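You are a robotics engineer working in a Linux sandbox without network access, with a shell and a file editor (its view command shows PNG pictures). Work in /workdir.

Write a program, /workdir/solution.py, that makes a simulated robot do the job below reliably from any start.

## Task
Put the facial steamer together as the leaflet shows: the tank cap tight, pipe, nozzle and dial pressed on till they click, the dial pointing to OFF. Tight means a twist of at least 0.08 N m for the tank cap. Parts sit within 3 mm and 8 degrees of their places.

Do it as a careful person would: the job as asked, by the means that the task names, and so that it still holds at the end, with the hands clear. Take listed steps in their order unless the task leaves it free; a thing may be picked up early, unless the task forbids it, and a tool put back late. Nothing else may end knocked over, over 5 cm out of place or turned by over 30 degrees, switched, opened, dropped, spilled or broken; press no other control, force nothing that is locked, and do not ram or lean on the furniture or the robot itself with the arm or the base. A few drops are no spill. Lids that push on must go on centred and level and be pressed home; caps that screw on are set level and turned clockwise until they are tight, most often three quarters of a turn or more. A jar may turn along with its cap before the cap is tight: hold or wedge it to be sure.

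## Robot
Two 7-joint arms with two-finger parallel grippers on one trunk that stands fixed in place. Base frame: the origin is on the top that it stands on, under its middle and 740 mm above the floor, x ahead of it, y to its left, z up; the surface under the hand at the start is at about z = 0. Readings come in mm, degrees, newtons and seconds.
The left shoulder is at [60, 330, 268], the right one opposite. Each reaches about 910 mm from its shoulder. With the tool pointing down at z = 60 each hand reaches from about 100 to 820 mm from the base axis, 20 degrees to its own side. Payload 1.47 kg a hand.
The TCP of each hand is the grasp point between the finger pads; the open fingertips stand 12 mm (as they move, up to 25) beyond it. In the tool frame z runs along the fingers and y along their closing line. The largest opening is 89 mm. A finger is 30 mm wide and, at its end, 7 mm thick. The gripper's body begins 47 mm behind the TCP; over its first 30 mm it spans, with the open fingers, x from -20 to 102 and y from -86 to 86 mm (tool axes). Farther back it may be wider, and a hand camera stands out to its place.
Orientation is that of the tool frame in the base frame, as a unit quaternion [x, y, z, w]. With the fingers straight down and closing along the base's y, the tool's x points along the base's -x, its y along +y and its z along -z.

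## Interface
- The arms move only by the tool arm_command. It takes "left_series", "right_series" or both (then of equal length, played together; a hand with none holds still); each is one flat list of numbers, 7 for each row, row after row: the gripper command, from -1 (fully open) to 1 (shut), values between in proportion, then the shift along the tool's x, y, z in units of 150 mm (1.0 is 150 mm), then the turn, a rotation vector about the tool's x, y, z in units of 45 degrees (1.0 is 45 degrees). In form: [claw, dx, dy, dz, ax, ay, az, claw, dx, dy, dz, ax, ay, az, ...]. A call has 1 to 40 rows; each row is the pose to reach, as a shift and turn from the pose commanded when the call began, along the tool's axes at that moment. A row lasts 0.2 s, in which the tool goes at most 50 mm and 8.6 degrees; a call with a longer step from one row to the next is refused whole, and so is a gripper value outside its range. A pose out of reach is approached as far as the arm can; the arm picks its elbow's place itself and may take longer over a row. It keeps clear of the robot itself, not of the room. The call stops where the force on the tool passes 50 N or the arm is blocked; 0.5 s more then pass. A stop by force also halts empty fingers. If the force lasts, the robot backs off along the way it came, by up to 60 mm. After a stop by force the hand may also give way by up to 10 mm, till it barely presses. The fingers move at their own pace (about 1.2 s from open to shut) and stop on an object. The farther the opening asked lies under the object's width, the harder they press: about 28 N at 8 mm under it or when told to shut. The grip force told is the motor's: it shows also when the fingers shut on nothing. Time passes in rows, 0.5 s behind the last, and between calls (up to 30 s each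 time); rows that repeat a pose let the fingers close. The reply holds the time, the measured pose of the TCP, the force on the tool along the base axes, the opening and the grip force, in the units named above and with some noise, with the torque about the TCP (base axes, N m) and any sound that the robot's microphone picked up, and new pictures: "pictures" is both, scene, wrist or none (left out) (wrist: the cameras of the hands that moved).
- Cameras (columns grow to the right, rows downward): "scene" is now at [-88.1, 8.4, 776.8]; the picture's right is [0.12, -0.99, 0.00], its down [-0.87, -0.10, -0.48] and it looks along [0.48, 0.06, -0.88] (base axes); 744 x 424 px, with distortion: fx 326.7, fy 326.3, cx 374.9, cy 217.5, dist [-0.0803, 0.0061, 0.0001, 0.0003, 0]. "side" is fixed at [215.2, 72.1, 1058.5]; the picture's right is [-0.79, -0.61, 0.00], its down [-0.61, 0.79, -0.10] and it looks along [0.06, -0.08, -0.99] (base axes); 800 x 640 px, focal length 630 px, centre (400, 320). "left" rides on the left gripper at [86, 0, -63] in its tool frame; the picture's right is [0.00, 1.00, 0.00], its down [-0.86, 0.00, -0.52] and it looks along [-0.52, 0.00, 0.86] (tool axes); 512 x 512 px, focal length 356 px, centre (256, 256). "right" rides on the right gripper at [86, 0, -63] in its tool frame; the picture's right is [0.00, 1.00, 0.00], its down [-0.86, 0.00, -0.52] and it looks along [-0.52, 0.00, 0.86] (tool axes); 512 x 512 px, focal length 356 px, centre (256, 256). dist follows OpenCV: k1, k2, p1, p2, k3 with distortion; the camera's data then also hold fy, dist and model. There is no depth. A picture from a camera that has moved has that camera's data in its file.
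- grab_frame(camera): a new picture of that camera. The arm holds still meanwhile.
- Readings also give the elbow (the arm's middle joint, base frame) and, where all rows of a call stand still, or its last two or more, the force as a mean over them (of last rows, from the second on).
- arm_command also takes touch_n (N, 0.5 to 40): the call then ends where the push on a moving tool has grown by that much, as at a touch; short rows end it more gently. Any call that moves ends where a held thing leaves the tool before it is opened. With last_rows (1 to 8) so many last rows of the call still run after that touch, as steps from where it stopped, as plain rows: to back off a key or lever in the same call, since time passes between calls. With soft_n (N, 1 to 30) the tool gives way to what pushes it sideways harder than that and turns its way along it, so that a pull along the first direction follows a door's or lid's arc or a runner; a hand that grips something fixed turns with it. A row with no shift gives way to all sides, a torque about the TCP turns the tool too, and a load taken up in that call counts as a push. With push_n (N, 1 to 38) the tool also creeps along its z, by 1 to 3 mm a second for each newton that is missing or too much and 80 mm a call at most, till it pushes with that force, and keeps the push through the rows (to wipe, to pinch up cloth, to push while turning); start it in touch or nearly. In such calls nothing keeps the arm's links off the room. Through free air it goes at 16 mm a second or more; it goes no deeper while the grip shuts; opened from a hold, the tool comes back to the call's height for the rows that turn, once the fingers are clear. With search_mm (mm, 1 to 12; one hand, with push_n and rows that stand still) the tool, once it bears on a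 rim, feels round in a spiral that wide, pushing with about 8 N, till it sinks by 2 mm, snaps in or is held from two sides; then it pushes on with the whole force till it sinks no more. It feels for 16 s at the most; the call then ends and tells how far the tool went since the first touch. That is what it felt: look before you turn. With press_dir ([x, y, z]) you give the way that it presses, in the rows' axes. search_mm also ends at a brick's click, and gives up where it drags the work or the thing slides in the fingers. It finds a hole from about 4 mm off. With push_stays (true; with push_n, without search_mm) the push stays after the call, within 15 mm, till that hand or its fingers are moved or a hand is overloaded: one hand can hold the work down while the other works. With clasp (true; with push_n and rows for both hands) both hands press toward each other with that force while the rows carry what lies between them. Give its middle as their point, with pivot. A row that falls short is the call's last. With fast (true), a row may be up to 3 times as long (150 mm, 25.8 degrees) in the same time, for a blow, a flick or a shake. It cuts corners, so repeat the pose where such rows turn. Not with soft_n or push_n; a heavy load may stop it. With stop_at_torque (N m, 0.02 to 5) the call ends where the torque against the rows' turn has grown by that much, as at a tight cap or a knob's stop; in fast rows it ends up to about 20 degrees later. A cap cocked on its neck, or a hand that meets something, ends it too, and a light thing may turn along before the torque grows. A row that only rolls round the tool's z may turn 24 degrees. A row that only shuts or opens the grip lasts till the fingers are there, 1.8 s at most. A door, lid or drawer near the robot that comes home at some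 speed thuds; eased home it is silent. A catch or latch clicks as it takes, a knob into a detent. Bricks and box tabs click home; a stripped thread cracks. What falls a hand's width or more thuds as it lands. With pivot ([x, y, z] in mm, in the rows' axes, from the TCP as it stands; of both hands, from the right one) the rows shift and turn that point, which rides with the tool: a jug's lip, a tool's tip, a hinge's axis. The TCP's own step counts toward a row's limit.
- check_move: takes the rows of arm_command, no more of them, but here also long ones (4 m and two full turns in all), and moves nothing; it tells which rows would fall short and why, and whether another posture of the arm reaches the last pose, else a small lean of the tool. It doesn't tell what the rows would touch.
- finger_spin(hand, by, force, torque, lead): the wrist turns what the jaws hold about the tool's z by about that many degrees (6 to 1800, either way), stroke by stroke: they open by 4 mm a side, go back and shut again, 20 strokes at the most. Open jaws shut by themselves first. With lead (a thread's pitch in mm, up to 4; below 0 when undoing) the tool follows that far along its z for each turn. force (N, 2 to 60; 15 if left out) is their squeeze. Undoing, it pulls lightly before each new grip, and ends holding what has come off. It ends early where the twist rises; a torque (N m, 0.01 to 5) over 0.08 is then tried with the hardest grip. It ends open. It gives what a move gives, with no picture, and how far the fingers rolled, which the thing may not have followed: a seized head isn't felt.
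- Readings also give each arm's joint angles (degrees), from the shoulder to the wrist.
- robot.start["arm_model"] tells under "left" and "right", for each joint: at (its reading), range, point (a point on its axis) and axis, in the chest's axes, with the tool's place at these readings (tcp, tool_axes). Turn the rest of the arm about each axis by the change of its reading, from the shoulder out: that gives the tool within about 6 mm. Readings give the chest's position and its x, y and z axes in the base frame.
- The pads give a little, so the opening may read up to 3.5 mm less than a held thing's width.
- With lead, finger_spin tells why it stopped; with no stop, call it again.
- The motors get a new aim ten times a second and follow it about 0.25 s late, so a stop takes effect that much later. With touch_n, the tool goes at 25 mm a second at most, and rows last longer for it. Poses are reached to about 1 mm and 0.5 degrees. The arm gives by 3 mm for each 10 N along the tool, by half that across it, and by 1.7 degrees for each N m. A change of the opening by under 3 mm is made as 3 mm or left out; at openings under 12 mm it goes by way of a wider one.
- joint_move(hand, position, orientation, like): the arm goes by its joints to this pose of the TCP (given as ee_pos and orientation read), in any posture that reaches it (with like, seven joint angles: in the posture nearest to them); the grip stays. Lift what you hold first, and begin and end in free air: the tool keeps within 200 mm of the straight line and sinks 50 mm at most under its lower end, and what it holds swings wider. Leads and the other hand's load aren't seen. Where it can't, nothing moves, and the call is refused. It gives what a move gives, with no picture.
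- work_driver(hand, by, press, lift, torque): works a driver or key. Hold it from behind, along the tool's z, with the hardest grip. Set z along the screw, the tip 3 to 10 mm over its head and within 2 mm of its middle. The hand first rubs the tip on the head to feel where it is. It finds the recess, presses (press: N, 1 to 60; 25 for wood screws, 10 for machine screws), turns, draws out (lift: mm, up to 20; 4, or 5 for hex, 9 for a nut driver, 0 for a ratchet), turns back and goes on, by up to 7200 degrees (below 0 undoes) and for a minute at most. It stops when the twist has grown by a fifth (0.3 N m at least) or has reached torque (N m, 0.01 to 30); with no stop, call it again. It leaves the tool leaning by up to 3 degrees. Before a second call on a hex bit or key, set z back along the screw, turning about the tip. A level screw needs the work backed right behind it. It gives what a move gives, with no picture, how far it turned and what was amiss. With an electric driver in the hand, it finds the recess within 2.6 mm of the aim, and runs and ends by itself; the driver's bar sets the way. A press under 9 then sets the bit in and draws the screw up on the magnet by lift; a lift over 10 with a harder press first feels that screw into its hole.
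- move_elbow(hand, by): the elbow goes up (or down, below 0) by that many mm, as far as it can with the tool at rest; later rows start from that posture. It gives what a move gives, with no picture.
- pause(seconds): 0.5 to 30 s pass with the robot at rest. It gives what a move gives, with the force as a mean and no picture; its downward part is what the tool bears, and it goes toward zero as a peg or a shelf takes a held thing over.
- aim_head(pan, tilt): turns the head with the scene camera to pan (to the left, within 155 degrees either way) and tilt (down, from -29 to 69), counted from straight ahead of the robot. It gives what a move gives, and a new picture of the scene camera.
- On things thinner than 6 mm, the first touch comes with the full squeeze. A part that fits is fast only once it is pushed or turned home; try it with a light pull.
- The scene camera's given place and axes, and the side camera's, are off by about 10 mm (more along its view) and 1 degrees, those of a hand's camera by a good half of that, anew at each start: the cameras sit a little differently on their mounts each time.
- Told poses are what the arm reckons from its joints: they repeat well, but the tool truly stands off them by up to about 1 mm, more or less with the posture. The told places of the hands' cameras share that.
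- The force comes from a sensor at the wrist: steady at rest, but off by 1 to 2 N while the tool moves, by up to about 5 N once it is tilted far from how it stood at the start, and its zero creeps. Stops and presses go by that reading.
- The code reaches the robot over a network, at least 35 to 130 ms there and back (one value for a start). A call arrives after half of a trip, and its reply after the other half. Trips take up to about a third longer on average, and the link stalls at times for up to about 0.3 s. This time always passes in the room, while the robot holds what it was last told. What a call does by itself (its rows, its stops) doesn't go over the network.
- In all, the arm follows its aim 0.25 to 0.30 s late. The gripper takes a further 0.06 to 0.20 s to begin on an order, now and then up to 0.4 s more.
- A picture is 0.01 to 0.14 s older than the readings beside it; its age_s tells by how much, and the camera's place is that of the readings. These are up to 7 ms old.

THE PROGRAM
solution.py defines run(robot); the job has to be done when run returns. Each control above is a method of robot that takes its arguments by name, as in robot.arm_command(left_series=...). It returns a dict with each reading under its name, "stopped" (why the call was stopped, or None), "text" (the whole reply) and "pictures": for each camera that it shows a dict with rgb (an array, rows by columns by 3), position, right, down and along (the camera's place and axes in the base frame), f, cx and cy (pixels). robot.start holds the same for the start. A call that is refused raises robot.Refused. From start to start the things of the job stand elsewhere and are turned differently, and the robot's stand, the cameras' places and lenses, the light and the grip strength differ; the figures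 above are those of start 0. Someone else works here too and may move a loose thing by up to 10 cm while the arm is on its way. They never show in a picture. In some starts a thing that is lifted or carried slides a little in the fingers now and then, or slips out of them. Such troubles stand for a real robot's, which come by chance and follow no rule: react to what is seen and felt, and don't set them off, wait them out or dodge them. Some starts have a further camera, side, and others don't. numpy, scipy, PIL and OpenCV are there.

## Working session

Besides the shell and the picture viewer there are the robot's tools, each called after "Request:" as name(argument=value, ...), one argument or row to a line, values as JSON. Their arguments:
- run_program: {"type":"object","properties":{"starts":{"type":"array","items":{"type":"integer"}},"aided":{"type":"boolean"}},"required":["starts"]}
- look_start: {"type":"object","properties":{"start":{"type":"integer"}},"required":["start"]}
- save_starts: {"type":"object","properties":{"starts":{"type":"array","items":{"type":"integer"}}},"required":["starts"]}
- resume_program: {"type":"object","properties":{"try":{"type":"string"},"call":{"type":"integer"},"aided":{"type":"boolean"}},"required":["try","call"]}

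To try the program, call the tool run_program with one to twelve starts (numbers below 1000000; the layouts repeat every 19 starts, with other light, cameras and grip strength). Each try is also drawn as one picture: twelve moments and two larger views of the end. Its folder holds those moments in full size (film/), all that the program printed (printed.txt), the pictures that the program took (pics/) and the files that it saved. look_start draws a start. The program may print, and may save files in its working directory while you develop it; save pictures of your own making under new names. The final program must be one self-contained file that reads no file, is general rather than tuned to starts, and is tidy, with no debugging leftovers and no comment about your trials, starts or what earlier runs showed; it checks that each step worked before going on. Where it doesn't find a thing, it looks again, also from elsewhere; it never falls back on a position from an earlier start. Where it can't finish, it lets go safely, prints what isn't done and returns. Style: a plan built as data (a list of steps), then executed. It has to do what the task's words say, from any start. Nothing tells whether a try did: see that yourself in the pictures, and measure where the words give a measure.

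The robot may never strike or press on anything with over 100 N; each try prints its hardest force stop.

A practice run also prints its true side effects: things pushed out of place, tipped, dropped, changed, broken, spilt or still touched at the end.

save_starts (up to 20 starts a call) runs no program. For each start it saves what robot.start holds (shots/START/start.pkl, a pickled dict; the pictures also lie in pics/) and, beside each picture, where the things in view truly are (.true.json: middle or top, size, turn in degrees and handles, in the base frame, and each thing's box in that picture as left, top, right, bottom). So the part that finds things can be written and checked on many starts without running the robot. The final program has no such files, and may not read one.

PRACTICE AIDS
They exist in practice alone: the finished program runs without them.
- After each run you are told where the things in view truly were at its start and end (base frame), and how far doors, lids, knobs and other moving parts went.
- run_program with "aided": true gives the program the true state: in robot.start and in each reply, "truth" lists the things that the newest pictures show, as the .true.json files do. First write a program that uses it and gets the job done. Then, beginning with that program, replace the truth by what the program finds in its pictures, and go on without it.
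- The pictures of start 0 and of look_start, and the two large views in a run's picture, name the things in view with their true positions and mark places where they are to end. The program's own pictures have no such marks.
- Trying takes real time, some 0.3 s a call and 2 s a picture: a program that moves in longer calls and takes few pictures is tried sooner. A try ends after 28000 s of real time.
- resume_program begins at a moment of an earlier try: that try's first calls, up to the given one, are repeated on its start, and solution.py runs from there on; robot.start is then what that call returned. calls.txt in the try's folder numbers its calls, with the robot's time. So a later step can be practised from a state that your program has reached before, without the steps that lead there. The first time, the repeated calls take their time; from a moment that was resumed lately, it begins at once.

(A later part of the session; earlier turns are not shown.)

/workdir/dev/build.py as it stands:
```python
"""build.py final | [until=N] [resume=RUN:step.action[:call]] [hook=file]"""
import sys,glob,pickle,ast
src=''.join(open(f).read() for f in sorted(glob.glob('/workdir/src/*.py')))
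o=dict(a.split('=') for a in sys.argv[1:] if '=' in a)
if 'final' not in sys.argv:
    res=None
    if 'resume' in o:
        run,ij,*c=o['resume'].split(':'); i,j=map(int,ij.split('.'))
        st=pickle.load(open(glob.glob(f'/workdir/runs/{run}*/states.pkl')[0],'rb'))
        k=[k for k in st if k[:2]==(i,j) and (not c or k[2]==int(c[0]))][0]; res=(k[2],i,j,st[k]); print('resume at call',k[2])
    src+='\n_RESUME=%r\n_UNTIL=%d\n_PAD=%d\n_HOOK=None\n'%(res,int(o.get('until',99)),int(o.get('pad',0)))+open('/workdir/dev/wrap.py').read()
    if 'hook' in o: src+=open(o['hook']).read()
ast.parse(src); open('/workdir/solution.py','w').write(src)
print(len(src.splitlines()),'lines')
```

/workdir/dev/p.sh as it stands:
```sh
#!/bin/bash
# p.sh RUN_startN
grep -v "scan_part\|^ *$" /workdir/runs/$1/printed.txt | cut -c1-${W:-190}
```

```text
                                                                                                                                                                                                                                                                                                                                                                                                                                                                                                                                                                                                                                                                                                                                                                                                                                                                                                                                                                                                                                                                                                                                                                                                                                                                                                                                                                                                                                                                                                                                                                                                                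                                                                                                                                                                                                                                                                                                                                                                                                                                                                                                                                                                                                                                                                                                                                                                                                                                                                                                                                                                          
TROUBLES

start 221: the program ran to its end; ended at 798 s after 481 calls; force stops 0; side effects: none; picture: runs/059_start221/film.png
truly, at the start (base frame, mm): steamer body middle [193.0, -178.0, 32.0], turned -83.0 degrees; charcoal filter middle [245.0, 57.0, 19.0], turned -90.0 degrees; water tank middle [235.0, 122.0, 53.0], turned -90.0 degrees; aroma basket middle [173.0, -409.0, 18.0], turned -90.0 degrees; aroma wick middle [243.0, -414.0, 23.0], turned -90.0 degrees; tank cap middle [175.0, -8.0, 13.0], turned -90.0 degrees; steam pipe middle [237.0, -569.0, 54.0], turned -90.0 degrees; swivel nozzle middle [230.0, -487.0, 41.0], turned -70.0 degrees; dial knob middle [245.0, -3.0, 13.0], turned -150.0 degrees; steamer leaflet middle [481.0, -194.0, 133.0], turned -96.0 degrees; honey stock carton middle [590.0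, 175.0, 55.0], turned -91.0 degrees; right steamer tray middle [203.0, -494.0, 7.0], turned -90.0 degrees; left steamer tray middle [205.0, 77.0, 7.0], turned -90.0 degrees
truly, at the end (base frame, mm): steamer body middle [228.0, -199.0, 32.0], turned -107.0 degrees; charcoal filter middle [261.0, -165.0, 60.0], turned 178.0 degrees; water tank middle [261.0, -165.0, 94.0], turned -41.0 degrees; aroma basket middle [237.0, -247.0, 141.0], turned -31.0 degrees; aroma wick middle [237.0, -247.0, 149.0], turned -17.0 degrees; tank cap middle [261.0, -165.0, 139.0], turned 112.0 degrees; steam pipe middle [236.0, -247.0, 95.0], turned -1.0 degrees; swivel nozzle middle [228.0, -245.0, 169.0], turned -106.0 degrees; dial knob middle [192.0, -188.0, 54.0], turned -107.0 degrees; right steamer tray middle [203.0, -494.0, 7.0], turned -90.0 degrees; aloe stock carton middle [590.0, 415.0, 55.0], turned -88.0 degrees; honey stock carton middle [590.0, 175.0, 55.0], turned -91.0 degrees; olive stock carton middle [590.0, -630.0, 55.0], turned -92.0 degrees; left steamer tray middle [205.0, 77.0, 7.0], turned -90.0 degrees
                                                                                                                                                                                                                                                                                                                                                                                                                                                                                                                                                                                                                                                                                                                                                                                                                                                                                                                                                                                                                                                                                                                                                                                                                                                                                                              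                                                                                                                                                                                                                                                                                                                                                                                                                                                                                                                                                                                                                                                                                                                                                                                                                                                                                                                                                                                                                                                                                                                                                                                                                                                                            
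TROUBLES

start 222: the program ran to its end; ended at 748 s after 459 calls; force stops 0; side effects: none; picture: runs/059_start222/film.png
truly, at the start (base frame, mm): steamer body middle [193.0, -203.0, 32.0], turned -88.0 degrees; charcoal filter middle [248.0, 57.0, 19.0], turned -91.0 degrees; water tank middle [238.0, 122.0, 53.0], turned -91.0 degrees; aroma basket middle [165.0, -441.0, 18.0], turned -81.0 degrees; aroma wick middle [235.0, -435.0, 23.0], turned -81.0 degrees; tank cap middle [177.0, -7.0, 13.0], turned -91.0 degrees; steam pipe middle [254.0, -589.0, 54.0], turned -81.0 degrees; swivel nozzle middle [233.0, -510.0, 41.0], turned -61.0 degrees; dial knob middle [247.0, -3.0, 13.0], turned -151.0 degrees; steamer leaflet middle [508.0, -239.0, 133.0], turned -86.0 degrees; left steamer tray middle [208.0, 77.0, 7.0], turned -91.0 degrees; honey stock carton middle [590.0, 175.0, 55.0], turned -91.0 degrees; right steamer tray middle [208.0, -521.0, 7.0], turned -81.0 degrees
truly, at the end (base frame, mm): steamer body middle [194.0, -164.0, 32.0], turned -85.0 degrees; charcoal filter middle [212.0, -120.0, 60.0], turned -100.0 degrees; water tank middle [211.0, -120.0, 94.0], turned -72.0 degrees; aroma basket middle [220.0, -205.0, 141.0], turned 0.0 degrees; aroma wick middle [221.0, -205.0, 149.0], turned -15.0 degrees; tank cap middle [211.0, -120.0, 139.0], turned 51.0 degrees; steam pipe middle [220.0, -206.0, 95.0], turned 15.0 degrees; swivel nozzle middle [211.0, -207.0, 168.0], turned -84.0 degrees; dial knob middle [157.0, -167.0, 54.0], turned -85.0 degrees; right steamer tray middle [208.0, -521.0, 7.0], turned -81.0 degrees; aloe stock carton middle [590.0, 415.0, 55.0], turned -88.0 degrees; honey stock carton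 middle [590.0, 175.0, 55.0], turned -91.0 degrees; olive stock carton middle [590.0, -630.0, 55.0], turned -92.0 degrees; left steamer tray middle [208.0, 77.0, 7.0], turned -91.0 degrees; steamer leaflet middle [508.0, -239.0, 133.0], turned -86.0 degrees
                                                                                                                                                                                                                                                                                                                                                                                                                                                                                                                                                                                                                                                                                                                                                                                                                                                                                                                                                                                                                                                                                                                                                                                                                                                                                                                                                                                                                                                                                                                                                                                                                                                                                                                                                                                                                                                                                                                                                                                                                                                                                                                                                                                                                              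                                                                                                                                                                                                                                                                                                                                                            
TROUBLES

start 227: the program ran to its end; ended at 813 s after 472 calls; force stops 0; side effects: none; picture: runs/059_start227/film.png
truly, at the start (base frame, mm): steamer body middle [205.0, -201.0, 32.0], turned -81.0 degrees; charcoal filter middle [245.0, 57.0, 19.0], turned -90.0 degrees; water tank middle [235.0, 122.0, 53.0], turned -90.0 degrees; aroma basket middle [175.0, -443.0, 18.0], turned -71.0 degrees; aroma wick middle [243.0, -425.0, 23.0], turned -71.0 degrees; tank cap middle [175.0, -8.0, 13.0], turned -90.0 degrees; steam pipe middle [289.0, -573.0, 54.0], turned -71.0 degrees; swivel nozzle middle [254.0, -498.0, 41.0], turned -51.0 degrees; dial knob middle [245.0, -3.0, 13.0], turned -150.0 degrees; steamer leaflet middle [497.0, -242.0, 133.0], turned -89.0 degrees; honey stock carton middle [590.0, 175.0, 55.0], turned -91.0 degrees; left steamer tray middle [205.0, 77.0, 7.0], turned -90.0 degrees; right steamer tray middle [231.0, -513.0, 7.0], turned -71.0 degrees
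truly, at the end (base frame, mm): steamer body middle [207.0, -204.0, 32.0], turned -102.0 degrees; charcoal filter middle [238.0, -167.0, 60.0], turned -176.0 degrees; water tank middle [237.0, -167.0, 94.0], turned -49.0 degrees; aroma basket middle [220.0, -251.0, 141.0], turned 7.0 degrees; aroma wick middle [221.0, -252.0, 149.0], turned -8.0 degrees; tank cap middle [237.0, -167.0, 139.0], turned 63.0 degrees; steam pipe middle [220.0, -251.0, 95.0], turned -2.0 degrees; swivel nozzle middle [211.0, -250.0, 168.0], turned -101.0 degrees; dial knob middle [171.0, -196.0, 54.0], turned -103.0 degrees; right steamer tray middle [231.0, -513.0, 7.0], turned -71.0 degrees; aloe stock carton middle [590.0, 415.0, 55.0], turned -88.0 degrees; honey stock carton middle [590.0, 175.0, 55.0], turned -91.0 degrees; olive stock carton middle [590.0, -630.0, 55.0], turned -92.0 degrees; left steamer tray middle [205.0, 77.0, 7.0], turned -90.0 degrees
                                                                                                                                                                                                                                                                                                                                                                                                                                                                                                                                                                                                                                                                                                                                                                                                                                                                                                                                                                                                                                                                                                                                                                                                                                                                                                                                                                                                                                                                                               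                                                                                                                                                                                                                                                                                                                                                                                                                                                                                                                                                                                                                                                                                                                                                                                                                                                                                                                                                                                                                                                                                           
TROUBLES

start 229: the program ran to its end; ended at 723 s after 419 calls; force stops 0; side effects: none; picture: runs/059_start229/film.png
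truly, at the start (base frame, mm): steamer body middle [180.0, -160.0, 32.0], turned -90.0 degrees; charcoal filter middle [245.0, 57.0, 19.0], turned -90.0 degrees; water tank middle [235.0, 122.0, 53.0], turned -90.0 degrees; aroma basket middle [172.0, -442.0, 18.0], turned -84.0 degrees; aroma wick middle [242.0, -439.0, 23.0], turned -84.0 degrees; tank cap middle [175.0, -8.0, 13.0], turned -90.0 degrees; steam pipe middle [253.0, -594.0, 54.0], turned -84.0 degrees; swivel nozzle middle [236.0, -513.0, 41.0], turned -64.0 degrees; dial knob middle [245.0, -3.0, 13.0], turned -150.0 degrees; steamer leaflet middle [488.0, -222.0, 133.0], turned -103.0 degrees; honey stock carton middle [590.0, 175.0, 55.0], turned -91.0 degrees; left steamer tray middle [205.0, 77.0, 7.0], turned -90.0 degrees; right steamer tray middle [210.0, -523.0, 7.0], turned -84.0 degrees
truly, at the end (base frame, mm): steamer body middle [180.0, -160.0, 32.0], turned -90.0 degrees; charcoal filter middle [202.0, -118.0, 60.0], turned -165.0 degrees; water tank middle [202.0, -118.0, 94.0], turned -32.0 degrees; aroma basket middle [202.0, -204.0, 141.0], turned 6.0 degrees; aroma wick middle [203.0, -204.0, 149.0], turned 7.0 degrees; tank cap middle [202.0, -118.0, 139.0], turned 73.0 degrees; steam pipe middle [202.0, -204.0, 95.0], turned -54.0 degrees; swivel nozzle middle [193.0, -204.0, 168.0], turned -90.0 degrees; dial knob middle [143.0, -160.0, 54.0], turned -91.0 degrees; right steamer tray middle [210.0, -523.0, 7.0], turned -84.0 degrees; aloe stock carton middle [590.0, 415.0, 55.0], turned -88.0 degrees; honey stock carton middle [590.0, 175.0, 55.0], turned -91.0 degrees; olive stock carton middle [590.0, -630.0, 55.0], turned -92.0 degrees; left steamer tray middle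 [205.0, 77.0, 7.0], turned -90.0 degrees; steamer leaflet middle [488.0, -222.0, 133.0], turned -103.0 degrees
                                                                                                                                                                                                                                                                                                                                                                                                                                                                                                                                                                                                                                                                                                                                                                                                                                                                                                                                                                                                                                                                                                                                                                                                                                                                                                                                                                                                                                                                                                                                                                                                                                                                                                                                                                                                                                                                                                                                                                                                                                                                                                                                                                                                                                                                                                                                                                                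                                                                                                                                                                                                          
TROUBLES

start 212: the program ran to its end; ended at 753 s after 428 calls; force stops 0; side effects: none; picture: runs/059_start212/film.png
truly, at the start (base frame, mm): steamer body middle [246.0, 41.0, 32.0], turned -90.0 degrees; charcoal filter middle [295.0, 307.0, 19.0], turned -90.0 degrees; water tank middle [285.0, 372.0, 53.0], turned -90.0 degrees; aroma basket middle [216.0, -193.0, 18.0], turned -92.0 degrees; aroma wick middle [286.0, -201.0, 23.0], turned -92.0 degrees; tank cap middle [225.0, 242.0, 13.0], turned -90.0 degrees; steam pipe middle [275.0, -356.0, 54.0], turned -92.0 degrees; swivel nozzle middle [270.0, -273.0, 41.0], turned -72.0 degrees; dial knob middle [295.0, 247.0, 13.0], turned -150.0 degrees; steamer leaflet middle [540.0, -33.0, 133.0], turned -85.0 degrees; left steamer tray middle [255.0, 327.0, 7.0], turned -90.0 degrees; honey stock carton middle [640.0, 425.0, 55.0], turned -91.0 degrees; right steamer tray middle [243.0, -279.0, 7.0], turned -92.0 degrees
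truly, at the end (base frame, mm): steamer body middle [246.0, 41.0, 32.0], turned -90.0 degrees; charcoal filter middle [268.0, 83.0, 60.0], turned -90.0 degrees; water tank middle [268.0, 83.0, 94.0], turned -96.0 degrees; aroma basket middle [269.0, -2.0, 141.0], turned -76.0 degrees; aroma wick middle [269.0, -2.0, 149.0], turned -61.0 degrees; tank cap middle [268.0, 83.0, 139.0], turned 128.0 degrees; steam pipe middle [269.0, -3.0, 95.0], turned -32.0 degrees; swivel nozzle middle [260.0, -3.0, 168.0], turned -89.0 degrees; dial knob middle [209.0, 41.0, 54.0], turned -91.0 degrees; left steamer tray middle [255.0, 327.0, 7.0], turned -90.0 degrees; right steamer tray middle [243.0, -279.0, 7.0], turned -92.0 degrees; olive stock carton middle [640.0, -380.0, 55.0], turned -92.0 degrees; honey stock carton middle [640.0, 425.0, 55.0], turned -91.0 degrees; steamer leaflet middle [540.0, -33.0, 133.0], turned -85.0 degrees; aloe stock carton middle [640.0, 665.0, 55.0], turned -88.0 degrees
                                                                                                                                                                                                                                                                                                                                                                                                                                                                                                                                                                                                                                                                                                                                                                                                                                                                                                                                                                                                                                                                                                                                                                                                                                                                                                                                                                                                                                           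                                                                                                                                                                                                                                                                                                                                                                                                                                                                                                                                                                                                                                                                                                                                                                                                                                                                                                                                                                                                                                                                                                                                               
TROUBLES

start 213: the program ran to its end; ended at 785 s after 438 calls; force stops 0; side effects: none; picture: runs/059_start213/film.png
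truly, at the start (base frame, mm): steamer body middle [259.0, 73.0, 32.0], turned -109.0 degrees; charcoal filter middle [295.0, 307.0, 19.0], turned -90.0 degrees; water tank middle [285.0, 372.0, 53.0], turned -90.0 degrees; aroma basket middle [216.0, -169.0, 18.0], turned -88.0 degrees; aroma wick middle [286.0, -171.0, 23.0], turned -88.0 degrees; tank cap middle [225.0, 242.0, 13.0], turned -90.0 degrees; steam pipe middle [287.0, -326.0, 54.0], turned -88.0 degrees; swivel nozzle middle [276.0, -244.0, 41.0], turned -68.0 degrees; dial knob middle [295.0, 247.0, 13.0], turned -150.0 degrees; steamer leaflet middle [522.0, -5.0, 133.0], turned -105.0 degrees; left steamer tray middle [255.0, 327.0, 7.0], turned -90.0 degrees; honey stock carton middle [640.0, 425.0, 55.0], turned -91.0 degrees; right steamer tray middle [249.0, -253.0, 7.0], turned -88.0 degrees
truly, at the end (base frame, mm): steamer body middle [259.0, 73.0, 32.0], turned -109.0 degrees; charcoal filter middle [294.0, 106.0, 60.0], turned -94.0 degrees; water tank middle [294.0, 105.0, 94.0], turned -103.0 degrees; aroma basket middle [266.0, 25.0, 141.0], turned -76.0 degrees; aroma wick middle [266.0, 25.0, 149.0], turned -76.0 degrees; tank cap middle [294.0, 105.0, 139.0], turned 128.0 degrees; steam pipe middle [266.0, 24.0, 95.0], turned -31.0 degrees; swivel nozzle middle [258.0, 27.0, 168.0], turned -108.0 degrees; dial knob middle [224.0, 85.0, 54.0], turned -111.0 degrees; right steamer tray middle [249.0, -253.0, 7.0], turned -88.0 degrees; left steamer tray middle [255.0, 327.0, 7.0], turned -90.0 degrees; olive stock carton middle [640.0, -380.0, 55.0], turned -92.0 degrees; honey stock carton middle [640.0, 425.0, 55.0], turned -91.0 degrees; aloe stock carton middle [640.0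, 665.0, 55.0], turned -88.0 degrees; steamer leaflet middle [522.0, -5.0, 133.0], turned -105.0 degrees
                                                                                                                                                                                                                                                                                                                                                                                                                                                                                                                                                                                                                                                                                                                                                                                                                                                                                                                                                                                                                                                                                                                                                                                                                                                                                                                                                                                                                                                                                                                                                                                                                                                                                                                                                                                                                                                                                                                                                                                                                                                                                                                                                                                                                                                                                                                                                                                       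                                                                                                                                                                                                   
TROUBLES

start 214: the program ran to its end; ended at 798 s after 436 calls; force stops 0; side effects: none; picture: runs/059_start214/film.png
truly, at the start (base frame, mm): steamer body middle [246.0, 73.0, 32.0], turned -89.0 degrees; charcoal filter middle [295.0, 307.0, 19.0], turned -90.0 degrees; water tank middle [285.0, 372.0, 53.0], turned -90.0 degrees; aroma basket middle [220.0, -197.0, 18.0], turned -76.0 degrees; aroma wick middle [289.0, -185.0, 23.0], turned -76.0 degrees; tank cap middle [225.0, 242.0, 13.0], turned -90.0 degrees; steam pipe middle [322.0, -336.0, 54.0], turned -76.0 degrees; swivel nozzle middle [294.0, -259.0, 41.0], turned -56.0 degrees; dial knob middle [295.0, 247.0, 13.0], turned -150.0 degrees; steamer leaflet middle [532.0, -8.0, 133.0], turned -84.0 degrees; left steamer tray middle [255.0, 327.0, 7.0], turned -90.0 degrees; honey stock carton middle [640.0, 425.0, 55.0], turned -91.0 degrees; right steamer tray middle [270.0, -272.0, 7.0], turned -76.0 degrees
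truly, at the end (base frame, mm): steamer body middle [246.0, 73.0, 32.0], turned -89.0 degrees; charcoal filter middle [268.0, 115.0, 60.0], turned -89.0 degrees; water tank middle [268.0, 115.0, 94.0], turned -68.0 degrees; aroma basket middle [269.0, 29.0, 141.0], turned -60.0 degrees; aroma wick middle [269.0, 30.0, 149.0], turned -60.0 degrees; tank cap middle [268.0, 115.0, 139.0], turned -23.0 degrees; steam pipe middle [269.0, 29.0, 95.0], turned -15.0 degrees; swivel nozzle middle [260.0, 29.0, 168.0], turned -89.0 degrees; dial knob middle [209.0, 72.0, 54.0], turned -90.0 degrees; right steamer tray middle [270.0, -272.0, 7.0], turned -76.0 degrees; left steamer tray middle [255.0, 327.0, 7.0], turned -90.0 degrees; olive stock carton middle [640.0, -380.0, 55.0], turned -92.0 degrees; honey stock carton middle [640.0, 425.0, 55.0], turned -91.0 degrees; steamer leaflet middle [532.0, -8.0, 133.0], turned -84.0 degrees; aloe stock carton middle [640.0, 665.0, 55.0], turned -88.0 degrees
                                                                                                                                                                                                                                                                                                                                                                                                                                                                                                                                                                                                                                                                                                                                                                                                                                                                                                                                                                                                                                                                                                                                                                                                                                                                                                                                                                                                                                         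                                                                                                                                                                                                                                                                                                                                                                                                                                                                                                                                                                                                                                                                                                                                                                                                                                                                                                                                                                                                                                                                                                                                                 
TROUBLES
```

```bash
cd /workdir; cat dev/h_inj.py
```

```text
_play0=Hand.play
_INJ={}; _FELL={}
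class _Lost(Exception): pass
def _play1(self,poses,**o):
    w=_who(); L=self.load
    kind='lower' if 'bring>lower>feel' in w else 'rise' if 'bring>fly>rise' in w else 'move' if 'bring>fly' in w else None
    if L and L.part in _INJ and kind==_INJ[L.part][0] and len(poses)>1:
        kind,u=_INJ.pop(L.part); k=int(u*(len(poses)-1))
        rows=poses[:k+3]; rows=rows+rows[-1:]*(k+6-len(rows))
        ser=np.array(self.series(rows)[self.side+'_series']).reshape(-1,7)
        ser[k:,0]=1-2*(L.width+7)/FULL_OPENING
        self.read(self.robot.arm_command(**{self.side+'_series':ser.ravel().tolist()})); self.aim=self.tool
        print('!! INJECT drop',L.part.name,kind,'at',self.carried()[:3,3]); _FELL[L.part]=(kind,_P[0].n)
        return _play0(self,[self.aim]*3)
    return _play0(self,poses,**o)
Hand.play=_play1
_NEEDS={TANK:FILTER,CAP:TANK,BASKET:PIPE,WICK:BASKET,NOZZLE:PIPE}
_hunt=hunt; _HUNTS={}
_over=Bench.overlook
def _over1(b,*a):
    if _who().endswith('hunt'):
        _HUNTS['n']=_HUNTS.get('n',0)+1
        if _HUNTS['n']>13: raise Trouble('hunt cut')
    return _over(b,*a)
Bench.overlook=_over1
def hunt(b,part): _HUNTS.clear(); return _hunt(b,part)
def _HOOK(p):
    rng=np.random.default_rng(int(abs(p.start['left_ee_pos'][0]*1000+p.start['right_ee_pos'][1]*10))+globals().get('_SEED',0))
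    for q in PARTS: _INJ[q]=(rng.choice(['rise','move','lower'],p=[.2,.35,.45]),rng.uniform(0,1))
    b=Bench(p); failed=set(); res=[]
    for step in PLAN:
        if _NEEDS.get(step.part) in failed or step.part in failed: failed.add(step.part); continue
        n0=p.n; k0=len(_TROUBLES); ok=False; at=None
        for a in range(3):
            ok=attempt(b,step)
            if ok: break
            if not attempt(b,BACK_OFF): attempt(b,BACK_OFF)
            t=_TRUTH.get(step.part)
            if at is None and t: at=(apply(inverse(b.body),np.array(t['centre'])).round().astype(int).tolist(),t['tilt'])
            if _TROUBLES[-1][1]=='hunt cut': break
        if not ok:
            failed.add(step.part); attempt(b,Step('x',BODY,(let_go_safely,)))
        if len(_TROUBLES)>k0:
            res.append('%s %s %s %s calls %d %s'%(step.part.name,'OK' if ok else 'FAIL',_FELL.get(step.part),at,p.n-n0,[t for t in _TROUBLES[k0:] if 'left the' not in t[1]]))
            print('RESULT',res[-1])
    _TROUBLES[:]=res
```

```bash
cd /workdir && sed -i 's/p=\[.2,.35,.45\]/p=[.55,.3,.15]/' dev/h_inj.py && python dev/build.py pad=1 hook=dev/h_inj.py
```

```text
2369 lines
```

Request:
run_program(
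  starts=[230,237,239,233],
  aided=true,
)

```text
start 230: the program ran to its end; ended at 2068 s after 1117 calls; force stops 0; side effects: none; picture: runs/060_start230/film.png
truly, at the start (base frame, mm): steamer body middle [299.0, 24.0, 32.0], turned -91.0 degrees; charcoal filter middle [345.0, 257.0, 19.0], turned -90.0 degrees; water tank middle [335.0, 322.0, 53.0], turned -90.0 degrees; aroma basket middle [273.0, -227.0, 18.0], turned -76.0 degrees; aroma wick middle [342.0, -215.0, 23.0], turned -76.0 degrees; tank cap middle [275.0, 192.0, 13.0], turned -90.0 degrees; steam pipe middle [375.0, -367.0, 54.0], turned -76.0 degrees; swivel nozzle middle [347.0, -289.0, 41.0], turned -56.0 degrees; dial knob middle [345.0, 197.0, 13.0], turned -150.0 degrees; steamer leaflet middle [608.0, -7.0, 133.0], turned -98.0 degrees; right steamer tray middle [323.0, -302.0, 7.0], turned -76.0 degrees; left steamer tray middle [305.0, 277.0, 7.0], turned -90.0 degrees; honey stock carton middle [690.0, 375.0, 55.0], turned -91.0 degrees; olive stock carton middle [690.0, -430.0, 55.0], turned -92.0 degrees
truly, at the end (base frame, mm): steamer body middle [299.0, 24.0, 32.0], turned -91.0 degrees; charcoal filter middle [322.0, 66.0, 60.0], turned 99.0 degrees; water tank middle [322.0, 65.0, 94.0], turned -37.0 degrees; aroma basket middle [320.0, -21.0, 141.0], turned -163.0 degrees; aroma wick middle [320.0, -21.0, 149.0], turned -20.0 degrees; tank cap middle [322.0, 65.0, 139.0], turned -17.0 degrees; steam pipe middle [320.0, -20.0, 95.0], turned -103.0 degrees; swivel nozzle middle [311.0, -20.0, 168.0], turned -91.0 degrees; dial knob middle [262.0, 25.0, 54.0], turned -92.0 degrees; right steamer tray middle [323.0, -302.0, 7.0],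 turned -76.0 degrees; left steamer tray middle [305.0, 277.0, 7.0], turned -90.0 degrees; olive stock carton middle [690.0, -430.0, 55.0], turned -92.0 degrees; honey stock carton middle [690.0, 375.0, 55.0], turned -91.0 degrees; aloe stock carton middle [690.0, 615.0, 55.0], turned -88.0 degrees
                                                                                                                                                                                                                                                                                                                                                                                                                                                                                                                                                                                                                                                                                                                                                                                                                                                                                                                                                                                                                                                                                                                                                                                                                                                                                                                                                                                                                                                                                                                                                                                                                                                                                                                                                                                                                                                                                                                                                                       
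TROUBLES
 filter OK (np.str_('move'), 76) ([-201, 42, 19], 180) calls 65 []
 tank OK (np.str_('rise'), 142) ([-300, 28, 53], 0) calls 59 []
 cap OK (np.str_('move'), 201) ([-112, 14, 9], 0) calls 202 []
 pipe OK (np.str_('move'), 404) ([179, 119, 18], 86) calls 114 [(459, 'the right hand fell short')]
 basket OK (np.str_('rise'), 516) ([345, -32, 18], 75) calls 193 []
 wick OK (np.str_('rise'), 710) ([238, 3, 10], 90) calls 153 []
 nozzle OK (np.str_('rise'), 863) ([426, -80, 19], 90) calls 163 [(979, 'the nozzle is 6 degrees off')]
 dial OK (np.str_('rise'), 1026) ([-175, 37, 13], 0) calls 96 []

start 237: the program ran to its end; ended at 725 s after 394 calls; force stops 0; side effects: steamer nozzle is still touched; picture: runs/060_start237/film.png
truly, at the start (base frame, mm): steamer body middle [207.0, -193.0, 32.0], turned -73.0 degrees; charcoal filter middle [245.0, 57.0, 19.0], turned -90.0 degrees; water tank middle [235.0, 122.0, 53.0], turned -90.0 degrees; aroma basket middle [178.0, -437.0, 18.0], turned -93.0 degrees; aroma wick middle [248.0, -446.0, 23.0], turned -93.0 degrees; tank cap middle [175.0, -8.0, 13.0], turned -90.0 degrees; steam pipe middle [235.0, -600.0, 54.0], turned -93.0 degrees; swivel nozzle middle [231.0, -518.0, 41.0], turned -73.0 degrees; dial knob middle [245.0, -3.0, 13.0], turned -150.0 degrees; right steamer tray middle [204.0, -524.0, 7.0], turned -93.0 degrees; steamer leaflet middle [481.0, -267.0, 133.0], turned -100.0 degrees; left steamer tray middle [205.0, 77.0, 7.0], turned -90.0 degrees
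truly, at the end (base frame, mm): steamer body middle [208.0, -194.0, 32.0], turned -95.0 degrees; charcoal filter middle [171.0, -23.0, 12.0], turned 82.0 degrees; water tank middle [235.0, 122.0, 53.0], turned -90.0 degrees; aroma basket middle [193.0, -299.0, 14.0], turned 71.0 degrees; aroma wick middle [248.0, -446.0, 23.0], turned -93.0 degrees; tank cap middle [170.0, 9.0, 13.0], turned -106.0 degrees; steam pipe middle [226.0, -240.0, 95.0], turned -9.0 degrees; swivel nozzle middle [231.0, -518.0, 56.0], turned -73.0 degrees; dial knob middle [245.0, -3.0, 13.0], turned -150.0 degrees; right steamer tray middle [204.0, -524.0, 7.0], turned -93.0 degrees; aloe stock carton middle [590.0, 415.0, 55.0], turned -88.0 degrees; steamer leaflet middle [481.0, -267.0, 133.0], turned -100.0 degrees; honey stock carton middle [590.0, 175.0, 55.0], turned -91.0 degrees; olive stock carton middle [590.0, -630.0, 55.0], turned -92.0 degrees; left steamer tray middle [205.0, 77.0, 7.0], turned -90.0 degrees
                                                                                                                                                                                                                                                                                                                                                                                                                                                                                                                                                                                                                                                                                                                                                                                                                                                                                                                                                                                                                                                                                                                                                                                                                                                                                                                                                                                                                                    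                                                                                                                                                                                                                                                                                                                                                                                                                                                                                                                                                                                                                                                                                                                                                                                                                                                                                                   
TROUBLES
 (127, 'the filter left the fingers')
 (240, 'hunt cut')
 (257, 'no hand can take the pipe')
 (271, 'the pipe left the fingers')
 (332, 'the basket left the fingers')
 (366, 'no hand can take the basket')
 (382, 'no hand can take the basket')

start 239: the program ran to its end; ended at 1178 s after 1784 calls; force stops 0; side effects: none; picture: runs/060_start239/film.png
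truly, at the start (base frame, mm): steamer body middle [204.0, -244.0, 32.0], turned -78.0 degrees; charcoal filter middle [245.0, 7.0, 19.0], turned -90.0 degrees; water tank middle [235.0, 72.0, 53.0], turned -90.0 degrees; aroma basket middle [163.0, -437.0, 18.0], turned -89.0 degrees; aroma wick middle [233.0, -441.0, 23.0], turned -89.0 degrees; tank cap middle [175.0, -58.0, 13.0], turned -90.0 degrees; steam pipe middle [231.0, -596.0, 54.0], turned -89.0 degrees; swivel nozzle middle [221.0, -514.0, 41.0], turned -69.0 degrees; dial knob middle [245.0, -53.0, 13.0], turned -150.0 degrees; honey stock carton middle [590.0, 125.0, 55.0], turned -91.0 degrees; steamer leaflet middle [470.0, -279.0, 133.0], turned -101.0 degrees; right steamer tray middle [194.0, -522.0, 7.0], turned -89.0 degrees; left steamer tray middle [205.0, 27.0, 7.0], turned -90.0 degrees
truly, at the end (base frame, mm): steamer body middle [227.0, -211.0, 32.0], turned -98.0 degrees; charcoal filter middle [255.0, -172.0, 60.0], turned -41.0 degrees; water tank middle [254.0, -172.0, 94.0], turned 34.0 degrees; aroma basket middle [163.0, -437.0, 18.0], turned -89.0 degrees; aroma wick middle [233.0, -441.0, 23.0], turned -89.0 degrees; tank cap middle [216.0, 30.0, 13.0], turned 112.0 degrees; steam pipe middle [231.0, -596.0, 54.0], turned -89.0 degrees; swivel nozzle middle [221.0, -514.0, 41.0], turned -69.0 degrees; dial knob middle [245.0, -53.0, 13.0], turned -150.0 degrees; left steamer tray middle [205.0, 27.0, 7.0], turned -90.0 degrees; aloe stock carton middle [590.0, 365.0, 55.0], turned -88.0 degrees; steamer leaflet middle [470.0, -279.0, 133.0], turned -101.0 degrees; honey stock carton middle [590.0, 125.0, 55.0], turned -91.0 degrees
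                                                                                                                                                                                                                                                                                                                                                                                                                                                                                                                                                                                                                                                                                                                                                                                                                                                                                                                                                                                                                                                                                
TROUBLES
 filter OK (np.str_('rise'), 112) ([-223, -36, 12], 90) calls 187 []
 tank OK (np.str_('move'), 300) ([-182, 71, 26], 90) calls 134 []
 cap FAIL (np.str_('move'), 433) ([-142, -73, 13], 180) calls 524 [(813, 'hunt cut'), (816, 'the right hand fell short'), (819, 'the right hand fell short'), (938, 'hunt cut'), (941, 'the right hand fell short'), (944, 'the right hand fell short')]
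 pipe FAIL None ([381, 59, 54], 0) calls 385 [(1073, 'no hand can take the pipe'), (1076, 'the right hand fell short'), (1079, 'the right hand fell short'), (1198, 'hunt cut'), (1201, 'the right hand fell short'), (1204, 'the right hand fell short'), (1323, 'hunt cut'), (1326, 'the right hand fell short'), (1329, 'the right hand fell short')]
 dial FAIL None ([-158, -5, 13], 0) calls 428 [(1503, 'no hand can take the dial'), (1506, 'the right hand fell short'), (1509, 'the right hand fell short'), (1627, 'hunt cut'), (1630, 'the right hand fell short'), (1633, 'the right hand fell short'), (1751, 'hunt cut'), (1754, 'the right hand fell short'), (1757, 'the right hand fell short')]
 body FAIL None ([0, 0, 32], 0) calls 27 [(1760, 'the right hand fell short'), (1763, 'the right hand fell short'), (1766, 'the right hand fell short'), (1769, 'the right hand fell short'), (1772, 'the right hand fell short'), (1775, 'the right hand fell short'), (1778, 'the right hand fell short'), (1781, 'the right hand fell short'), (1784, 'the right hand fell short')]

start 233: the program ran to its end; ended at 1440 s after 823 calls; force stops 0; side effects: none; picture: runs/060_start233/film.png
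truly, at the start (base frame, mm): steamer body middle [246.0, 73.0, 32.0], turned -89.0 degrees; charcoal filter middle [295.0, 307.0, 19.0], turned -90.0 degrees; water tank middle [285.0, 372.0, 53.0], turned -90.0 degrees; aroma basket middle [220.0, -197.0, 18.0], turned -76.0 degrees; aroma wick middle [289.0, -185.0, 23.0], turned -76.0 degrees; tank cap middle [225.0, 242.0, 13.0], turned -90.0 degrees; steam pipe middle [322.0, -336.0, 54.0], turned -76.0 degrees; swivel nozzle middle [294.0, -259.0, 41.0], turned -56.0 degrees; dial knob middle [295.0, 247.0, 13.0], turned -150.0 degrees; steamer leaflet middle [532.0, -8.0, 133.0], turned -84.0 degrees; right steamer tray middle [270.0, -272.0, 7.0], turned -76.0 degrees; left steamer tray middle [255.0, 327.0, 7.0], turned -90.0 degrees; honey stock carton middle [640.0, 425.0, 55.0], turned -91.0 degrees
truly, at the end (base frame, mm): steamer body middle [246.0, 73.0, 32.0], turned -89.0 degrees; charcoal filter middle [391.0, 146.0, 8.0], turned -81.0 degrees; water tank middle [285.0, 372.0, 53.0], turned -90.0 degrees; aroma basket middle [269.0, 30.0, 141.0], turned -66.0 degrees; aroma wick middle [269.0, 30.0, 149.0], turned 103.0 degrees; tank cap middle [225.0, 242.0, 13.0], turned -90.0 degrees; steam pipe middle [269.0, 29.0, 95.0], turned -41.0 degrees; swivel nozzle middle [260.0, 29.0, 168.0], turned -88.0 degrees; dial knob middle [209.0, 72.0, 54.0], turned -90.0 degrees; right steamer tray middle [270.0, -273.0, 7.0], turned -76.0 degrees; left steamer tray middle [255.0, 327.0, 7.0], turned -90.0 degrees; olive stock carton middle [640.0, -380.0, 55.0], turned -92.0 degrees; honey stock carton middle [640.0, 425.0, 55.0], turned -91.0 degrees; steamer leaflet middle [532.0, -8.0, 133.0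], turned -84.0 degrees; aloe stock carton middle [640.0, 665.0, 55.0], turned -88.0 degrees
                                                                                                                                                                                                                                                                                                                                                                                                                                                                                                                                                                                                                                                                                                                                                                                                                                                                                                                                                                                                                                                                                                                                                                                                                                                                                                                                                                                                                                                                                                                                                                                                                                                                                                                                                                                                                                                                                                                                                                                                                                                                                                    
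TROUBLES
 filter FAIL (np.str_('move'), 76) ([-70, 146, 8], 90) calls 97 [(128, 'no hand can take the filter'), (159, 'no hand can take the filter')]
 pipe OK (np.str_('move'), 176) ([236, 102, 50], 0) calls 64 []
 basket OK (np.str_('rise'), 237) ([269, -33, 34], 0) calls 196 []
 wick OK (np.str_('move'), 434) ([279, 36, 10], 90) calls 153 []
 nozzle OK (np.str_('move'), 588) ([165, -126, 19], 90) calls 152 []
 dial OK (np.str_('rise'), 739) ([-172, 50, 13], 0) calls 90 []
```

```bash
cd /workdir
grep -v "^ *$" runs/060_start237/printed.txt | grep -A22 Traceback | cut -c1-200; tail -40 runs/060_start237/printed.txt | grep -v "^ *$" | head -24 | cut -c1-200; echo; W=200 dev/p.sh 060_start239 | awk '/^43[0-9] /{f=1} f' | grep -v "fit " | head -70
```

```text
Traceback (most recent call last):
  File "solution.py", line 2311, in run
    if _HOOK: _HOOK(p)
              ~~~~~^^^
  File "solution.py", line 2358, in _HOOK
    ok=attempt(b,step)
  File "solution.py", line 2165, in attempt
    action(bench, step.part)
    ~~~~~~^^^^^^^^^^^^^^^^^^
  File "solution.py", line 2304, in _g
    return f(bench,part)
  File "solution.py", line 1947, in set_on
    (straighten if bench.in_seat(part, bench.hand.carried()) else bring)(bench, part)
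    ~~~~~~~~~~~~~~~~~~~~~~~~~~~~~~~~~~~~~~~~~~~~~~~~~~~~~~~~~~~~~~~~~~~~^^^^^^^^^^^^^
  File "solution.py", line 1891, in bring
    hover = max(seat.mouth, bench.top(seat.onto)) - seat.foot + HOVER
                            ~~~~~~~~~^^^^^^^^^^^
  File "solution.py", line 1142, in top
    return max((self.mounted[part][2, 3] + part.height for part in parts), default=0.0)
  File "solution.py", line 1142, in <genexpr>
    return max((self.mounted[part][2, 3] + part.height for part in parts), default=0.0)
                ~~~~~~~~~~~~^^^^^^
KeyError: Thing(name='basket', model=[(<<run_path>.Turned object at 0x7f752b485f50>, array([[1., 0., 0., 0.],
392 t722 r set_on>take>pick>lower>feel [ 239.9 -515.8   52.9] yaw-163 j7 -59 F[ 0.1  0.  -0.1] T[0.01, 0.02, 0.01] w53.2  
393 t724 r set_on>take>pick>set_opening [ 239.8 -515.8   53. ] yaw-163 j7 -58 F[ 0.1 -0.1 -0.2] T[0.02, 0.03, 0.01] w40.0  
394 t725 r set_on>take>pick>feel [ 239.5 -515.7   68. ] yaw-163 j7 -58 F[ 0.3 -0.1 -0.8] T[0.01, 0.06, 0.02] w40.0  
Traceback (most recent call last):
  File "solution.py", line 2311, in run
    if _HOOK: _HOOK(p)
              ~~~~~^^^
  File "solution.py", line 2358, in _HOOK
    ok=attempt(b,step)
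  File "solution.py", line 2165, in attempt
    action(bench, step.part)
    ~~~~~~^^^^^^^^^^^^^^^^^^
  File "solution.py", line 2304, in _g
    return f(bench,part)
  File "solution.py", line 1947, in set_on
    (straighten if bench.in_seat(part, bench.hand.carried()) else bring)(bench, part)
    ~~~~~~~~~~~~~~~~~~~~~~~~~~~~~~~~~~~~~~~~~~~~~~~~~~~~~~~~~~~~~~~~~~~~^^^^^^^^^^^^^
  File "solution.py", line 1891, in bring
    hover = max(seat.mouth, bench.top(seat.onto)) - seat.foot + HOVER
                            ~~~~~~~~~^^^^^^^^^^^
  File "solution.py", line 1142, in top
    return max((self.mounted[part][2, 3] + part.height for part in parts), default=0.0)
  File "solution.py", line 1142, in <genexpr>
    return max((self.mounted[part][2, 3] + part.height for part in parts), default=0.0)

430 t689 r set_on>take>pick>feel [174.4 -58.2  48.9] yaw-90 j7 -29 F[-0.1 -0.2  0.1] T[0.01, -0.02, -0.02] w36.0  
432 t691 r set_on>bring>fly>rise>move [174.1 -58.6 206.6] yaw-90 j7 -31 F[-0.2  0.4  0.2] T[-0.06, -0.03, -0.01] w36.0  
433 t693 r set_on>bring>fly>move [209.7 -92.8 206.6] yaw-68 j7 -57 F[-0.   0.1  0.2] T[-0.03, -0.03, -0.02] w43.2  ['heard: thud']
!! INJECT drop cap move at [209.4 -92.3 176.2]
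434 t694 r set_on>bring>fly>move [209.7 -92.7 206.6] yaw-68 j7 -57 F[-0.3  0.3  0.3] T[-0.04, -0.06, -0.03] w26.1  
435 t696 r set_on>bring>fly>move>let_go>set_opening [209.7 -92.7 206.6] yaw-68 j7 -57 F[-0.3  0.3  0.3] T[-0.08, -0.08, -0.02] w35.3  
!! TROUBLE the cap left the fingers
Trying to screw the cap tight: the cap left the fingers.
436 pause {'seconds': 3}
== step 5.0 set_on cap (call 436, cpu 120)
      truth [175.0, -60.0, 13.0] -87.0 180 [4.0, 21.0]
438 t702 r set_on>take>hunt>overlook>fly>move [269.4   1.  294.8] yaw-122 j7 -4 F[-0.4 -0.2  0.2] T[0.02, -0.07, -0.02] w70.0  
439 LOOK r set_on>take>hunt>overlook>look [269.4   1.2 294.7]
441 t711 r set_on>take>hunt>study>overlook>fly>move [ 280.  -202.4  206.3] yaw-231 j7 71 F[-0.1  0.5  0.4] T[-0.09, -0.01, -0.01] w70.0  
442 t712 r set_on>take>hunt>study>overlook>fly>move>raise_elbow [ 280.  -202.1  206.4] yaw-231 j7 71 F[-0.2  0.4  0.4] T[-0.08, -0.04, -0.01] w70.0  
443 t715 r set_on>take>hunt>study>overlook>lower>feel [ 279.8 -202.6  149.7] yaw-231 j7 70 F[-0.2  0.3  0.4] T[-0.05, -0.04, -0.01] w70.0  
444 LOOK r set_on>take>hunt>study>overlook>look [ 280.  -202.6  150.1]
446 t717 r set_on>take>hunt>study>overlook>fly>rise>move [ 279.9 -203.   206.5] yaw-231 j7 70 F[-0.2  0.2  0.3] T[-0.04, -0.03, -0.03] w70.0  
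447 t719 r set_on>take>hunt>study>overlook>fly>move [ 279.7 -202.6  206.3] yaw-210 j7 53 F[-0.1  0.2  0.1] T[-0.04, -0.01, -0.01] w70.0  
448 t722 r set_on>take>hunt>study>overlook>lower>feel [ 279.7 -203.   150.2] yaw-210 j7 53 F[0.1 0.4 0.5] T[-0.07, 0.01, -0.01] w70.0  
449 LOOK r set_on>take>hunt>study>overlook>look [ 279.8 -203.   150.4]
451 t724 r set_on>take>hunt>study>overlook>fly>rise>move [ 279.5 -203.   206.2] yaw-210 j7 53 F[-0.2  0.5  0.2] T[-0.1, -0.02, -0.02] w70.0  
452 t728 r set_on>take>hunt>study>overlook>fly>move [ 282.8 -174.2  209.7] yaw-90 j7 -46 F[-0.2  0.4  0.3] T[-0.07, -0.05, -0.02] w70.0  
453 LOOK r set_on>take>hunt>study>overlook>look [ 282.8 -174.3  209.7]
455 t740 r set_on>take>hunt>study>overlook>fly>move [198.4 -65.6 206. ] yaw-193 j7 62 F[-0.2  0.2  0.3] T[-0.06, -0.02, -0.02] w70.0  
456 t742 r set_on>take>hunt>study>overlook>fly>move>raise_elbow [198.5 -65.7 205.5] yaw-193 j7 67 F[-0.2  0.5  0.1] T[-0.09, -0.03, -0.02] w70.0  
457 t744 r set_on>take>hunt>study>overlook>lower>feel [198.5 -65.4 150.1] yaw-193 j7 67 F[0.3 0.5 0.5] T[-0.08, 0.04, -0.02] w70.0  
458 LOOK r set_on>take>hunt>study>overlook>look [198.4 -65.7 149.8]
460 t747 r set_on>take>hunt>study>overlook>fly>rise>move [198.8 -66.3 205.9] yaw-193 j7 67 F[-0.2  0.2  0.1] T[-0.04, -0.03, -0.02] w70.0  
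461 t750 r set_on>take>hunt>study>overlook>fly>move [184.6 -37.7 205.5] yaw-113 j7 -2 F[-0.2  0.1  0.1] T[-0.03, -0.03, -0.02] w70.0  
462 t753 r set_on>take>hunt>study>overlook>lower>feel [185.1 -38.  150.1] yaw-113 j7 -2 F[0.  0.1 0.5] T[-0.03, -0.01, -0.02] w70.0  
463 LOOK r set_on>take>hunt>study>overlook>look [185.2 -38.  150.3]
465 t755 r set_on>take>hunt>study>overlook>fly>rise>move [185.  -38.5 205.7] yaw-113 j7 -1 F[0.  0.  0.2] T[-0.01, 0.01, -0.02] w70.0  
466 t757 r set_on>take>hunt>study>overlook>fly>move [160.4 -41.  205.5] yaw-53 j7 -53 F[0.  0.  0.4] T[-0.02, 0.0, -0.03] w70.0  
467 t760 r set_on>take>hunt>study>overlook>lower>feel [160.4 -40.6 150. ] yaw-53 j7 -54 F[-0.1  0.3  0.4] T[-0.05, -0.02, -0.01] w70.0  
468 LOOK r set_on>take>hunt>study>overlook>look [160.3 -40.4 150.3]
   PICK cap right polar [ 67.7 302.1  34.9  22.3  -0.  -30.    0. ] stretch 353 leeway 12 tilt 180->90 purchase 9 room 13.0 cpu 139
472 t766 r set_on>take>rearrange>pick>come_over>fly>rise>move [160.5 -40.5 206.8] yaw-53 j7 -53 F[-0.3  0.3  0.3] T[-0.06, -0.04, -0.01] w49.2  
473 t769 r set_on>take>rearrange>pick>come_over>fly>move [174.7 -50.7 205.7] yaw-90 j7 -14 F[-0.3  0.2 -0.1] T[-0.04, -0.04, 0.0] w49.2  
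474 LOOK r set_on>take>rearrange>pick>come_over>look [174.5 -50.5 205.9]
      mark dial yaw -150.9 true -150.0
475 t776 r set_on>take>rearrange>pick>come_over>lower>feel [174.8 -51.2  66.4] yaw-90 j7 -10 F[-0.4  0.1  0.1] T[-0.01, -0.04, 0.01] w49.2  
476 LOOK r set_on>take>rearrange>pick>come_over>look [174.8 -51.2  66.6]
      mark None true -150.0
477 t778 r set_on>take>rearrange>pick>lower>feel [174.5 -51.2  35.1] yaw-90 j7 -8 F[-0.3  0.2  0.3] T[-0.02, -0.05, 0.0] w49.2  
478 t780 r set_on>take>rearrange>pick>set_opening [174.7 -51.1  34.8] yaw-90 j7 -8 F[-0.4  0.1  0.2] T[0.0, -0.04, 0.01] w36.0  
479 t781 r set_on>take>rearrange>pick>feel [174.9 -50.6  50.2] yaw-90 j7 -9 F[-0.3  0.   0.1] T[-0.01, -0.03, 0.0] w36.0  
480 LOOK r set_on>take>rearrange>put_down>look [174.9 -50.7  49.9]
      held cap before mid err[-0.1  0.5 -0.3] TILT180/180 after mid err[-0.1  0.5 -0.3] TILT180/180 
483 t785 r set_on>take>rearrange>put_down>fly>rise>move [174.9 -50.6 211.8] yaw-90 j7 -14 F[-0.4 -0.4  0.2] T[0.06, -0.05, 0.03] w36.0  
484 t790 r set_on>take>rearrange>put_down>fly>move [205.8  10.7 211. ] yaw-120 j7 111 F[ 0.  -0.1  0.7] T[-0.07, 0.08, -0.01] w36.0  
485 t791 r set_on>take>rearrange>put_down>fly>move>raise_elbow [205.8  10.7 210.7] yaw-120 j7 135 F[0.3 0.1 1. ] T[-0.12, 0.13, 0.01] w36.0  
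486 t797 r set_on>take>rearrange>put_down>lower>feel [205.8  10.8  71. ] yaw-120 j7 171 F[0.4 0.2 0.9] T[-0.12, 0.11, 0.02] w36.0  
487 t804 r set_on>take>rearrange>put_down>feel [205.7  10.3  31.2] yaw-120 j7 144 F[ 0.1 -0.3  1.4] T[-0.05, 0.09, 0.03] w36.0  ["stopped in row 29 (right hand): the force on the tool changed by as mu
488 t805 r set_on>take>rearrange>put_down>let_go>set_opening [205.7  10.3  31.2] yaw-120 j7 144 F[0.2 0.1 1.1] T[-0.09, 0.1, 0.02] w44.9  
489 t806 r set_on>take>rearrange>put_down>move [197.4  -4.6  40.7] yaw-120 j7 144 F[ 0.5 -0.2  0.9] T[-0.07, 0.13, 0.06] w44.9  
490 t808 r set_on>take>rearrange>put_down>study>overlook>hands_for>use>park>move [197.2  -4.9 295.2] yaw-120 j7 66 F[0.1 0.  1.1] T[-0.1, 0.1, -0.01] w44.9  
491 t809 r set_on>take>rearrange>put_down>study>overlook>hands_for>use>park>move>raise_elbow [197.4  -4.6 294.7] yaw-120 j7 63 F[0.3 0.2 0.8] T[-0.1, 0.1, -0.01] w44.9  
492 t814 r set_on>take>rearrange>put_down>study>overlook>hands_for>use>park>move [ 300.7 -546.3  294.6] yaw-223 j7 46 F[-0.1  0.2  0.4] T[-0.04, -0.01, -0.02] w39.9  
493 t815 r set_on>take>rearrange>put_down>study>overlook>hands_for>use>park>move [ 227.6 -602.3  294.7] yaw-239 j7 47 F[-0.1  0.4  0.5] T[-0.07, -0.02, -0.02] w39.9  
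494 t817 r set_on>take>rearrange>put_down>study>overlook>hands_for>use>park>move>raise_elbow [ 228.5 -601.9  295. ] yaw-238 j7 7 F[0.1 0.1 0.4] T[-0.04, 0.02, -0.02] w39.9  
495 t818 r set_on>take>rearrange>put_down>study>overlook>hands_for>use>untwist [ 228.2 -601.9  294.5] yaw-238 j7 0 F[0.  0.4 0.6] T[-0.06, -0.01, -0.02] w39.9  
497 t823 r set_on>take>rearrange>put_down>study>overlook>fly>move [273.6  -8.7 240.4] yaw-214 j7 61 F[0.  0.3 0.3] T[-0.05, 0.01, -0.02] w70.0  
498 t824 r set_on>take>rearrange>put_down>study>overlook>fly>move [274.   -8.9 240.7] yaw-214 j7 61 F[-0.2  0.5  0.5] T[-0.09, -0.04, -0.02] w70.0  
499 t825 r set_on>take>rearrange>put_down>study>overlook>fly>move>raise_elbow [273.8  -8.4 240. ] yaw-213 j7 81 F[0.  0.3 0.3] T[-0.06, -0.01, -0.02] w70.0  
500 LOOK r set_on>take>rearrange>put_down>study>overlook>look [273.8  -8.2 240.2]
502 t829 r set_on>take>rearrange>put_down>study>overlook>fly>move [224.9  47.3 205.9] yaw-113 j7 -5 F[-0.2  0.1  0.2] T[-0.03, -0.03, -0.02] w70.0  
503 t832 r set_on>take>rearrange>put_down>study>overlook>lower>feel [224.5  47.  150. ] yaw-114 j7 -3 F[-0.2  0.4  0.2] T[-0.07, -0.03, -0.01] w70.0  
504 LOOK r set_on>take>rearrange>put_down>study>overlook>look [224.8  46.9 150.3]
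506 t835 r set_on>take>rearrange>put_down>study>overlook>fly>rise>move [224.8  47.2 206.1] yaw-114 j7 -5 F[0.  0.2 0.4] T[-0.05, 0.0, -0.02] w70.0  
```

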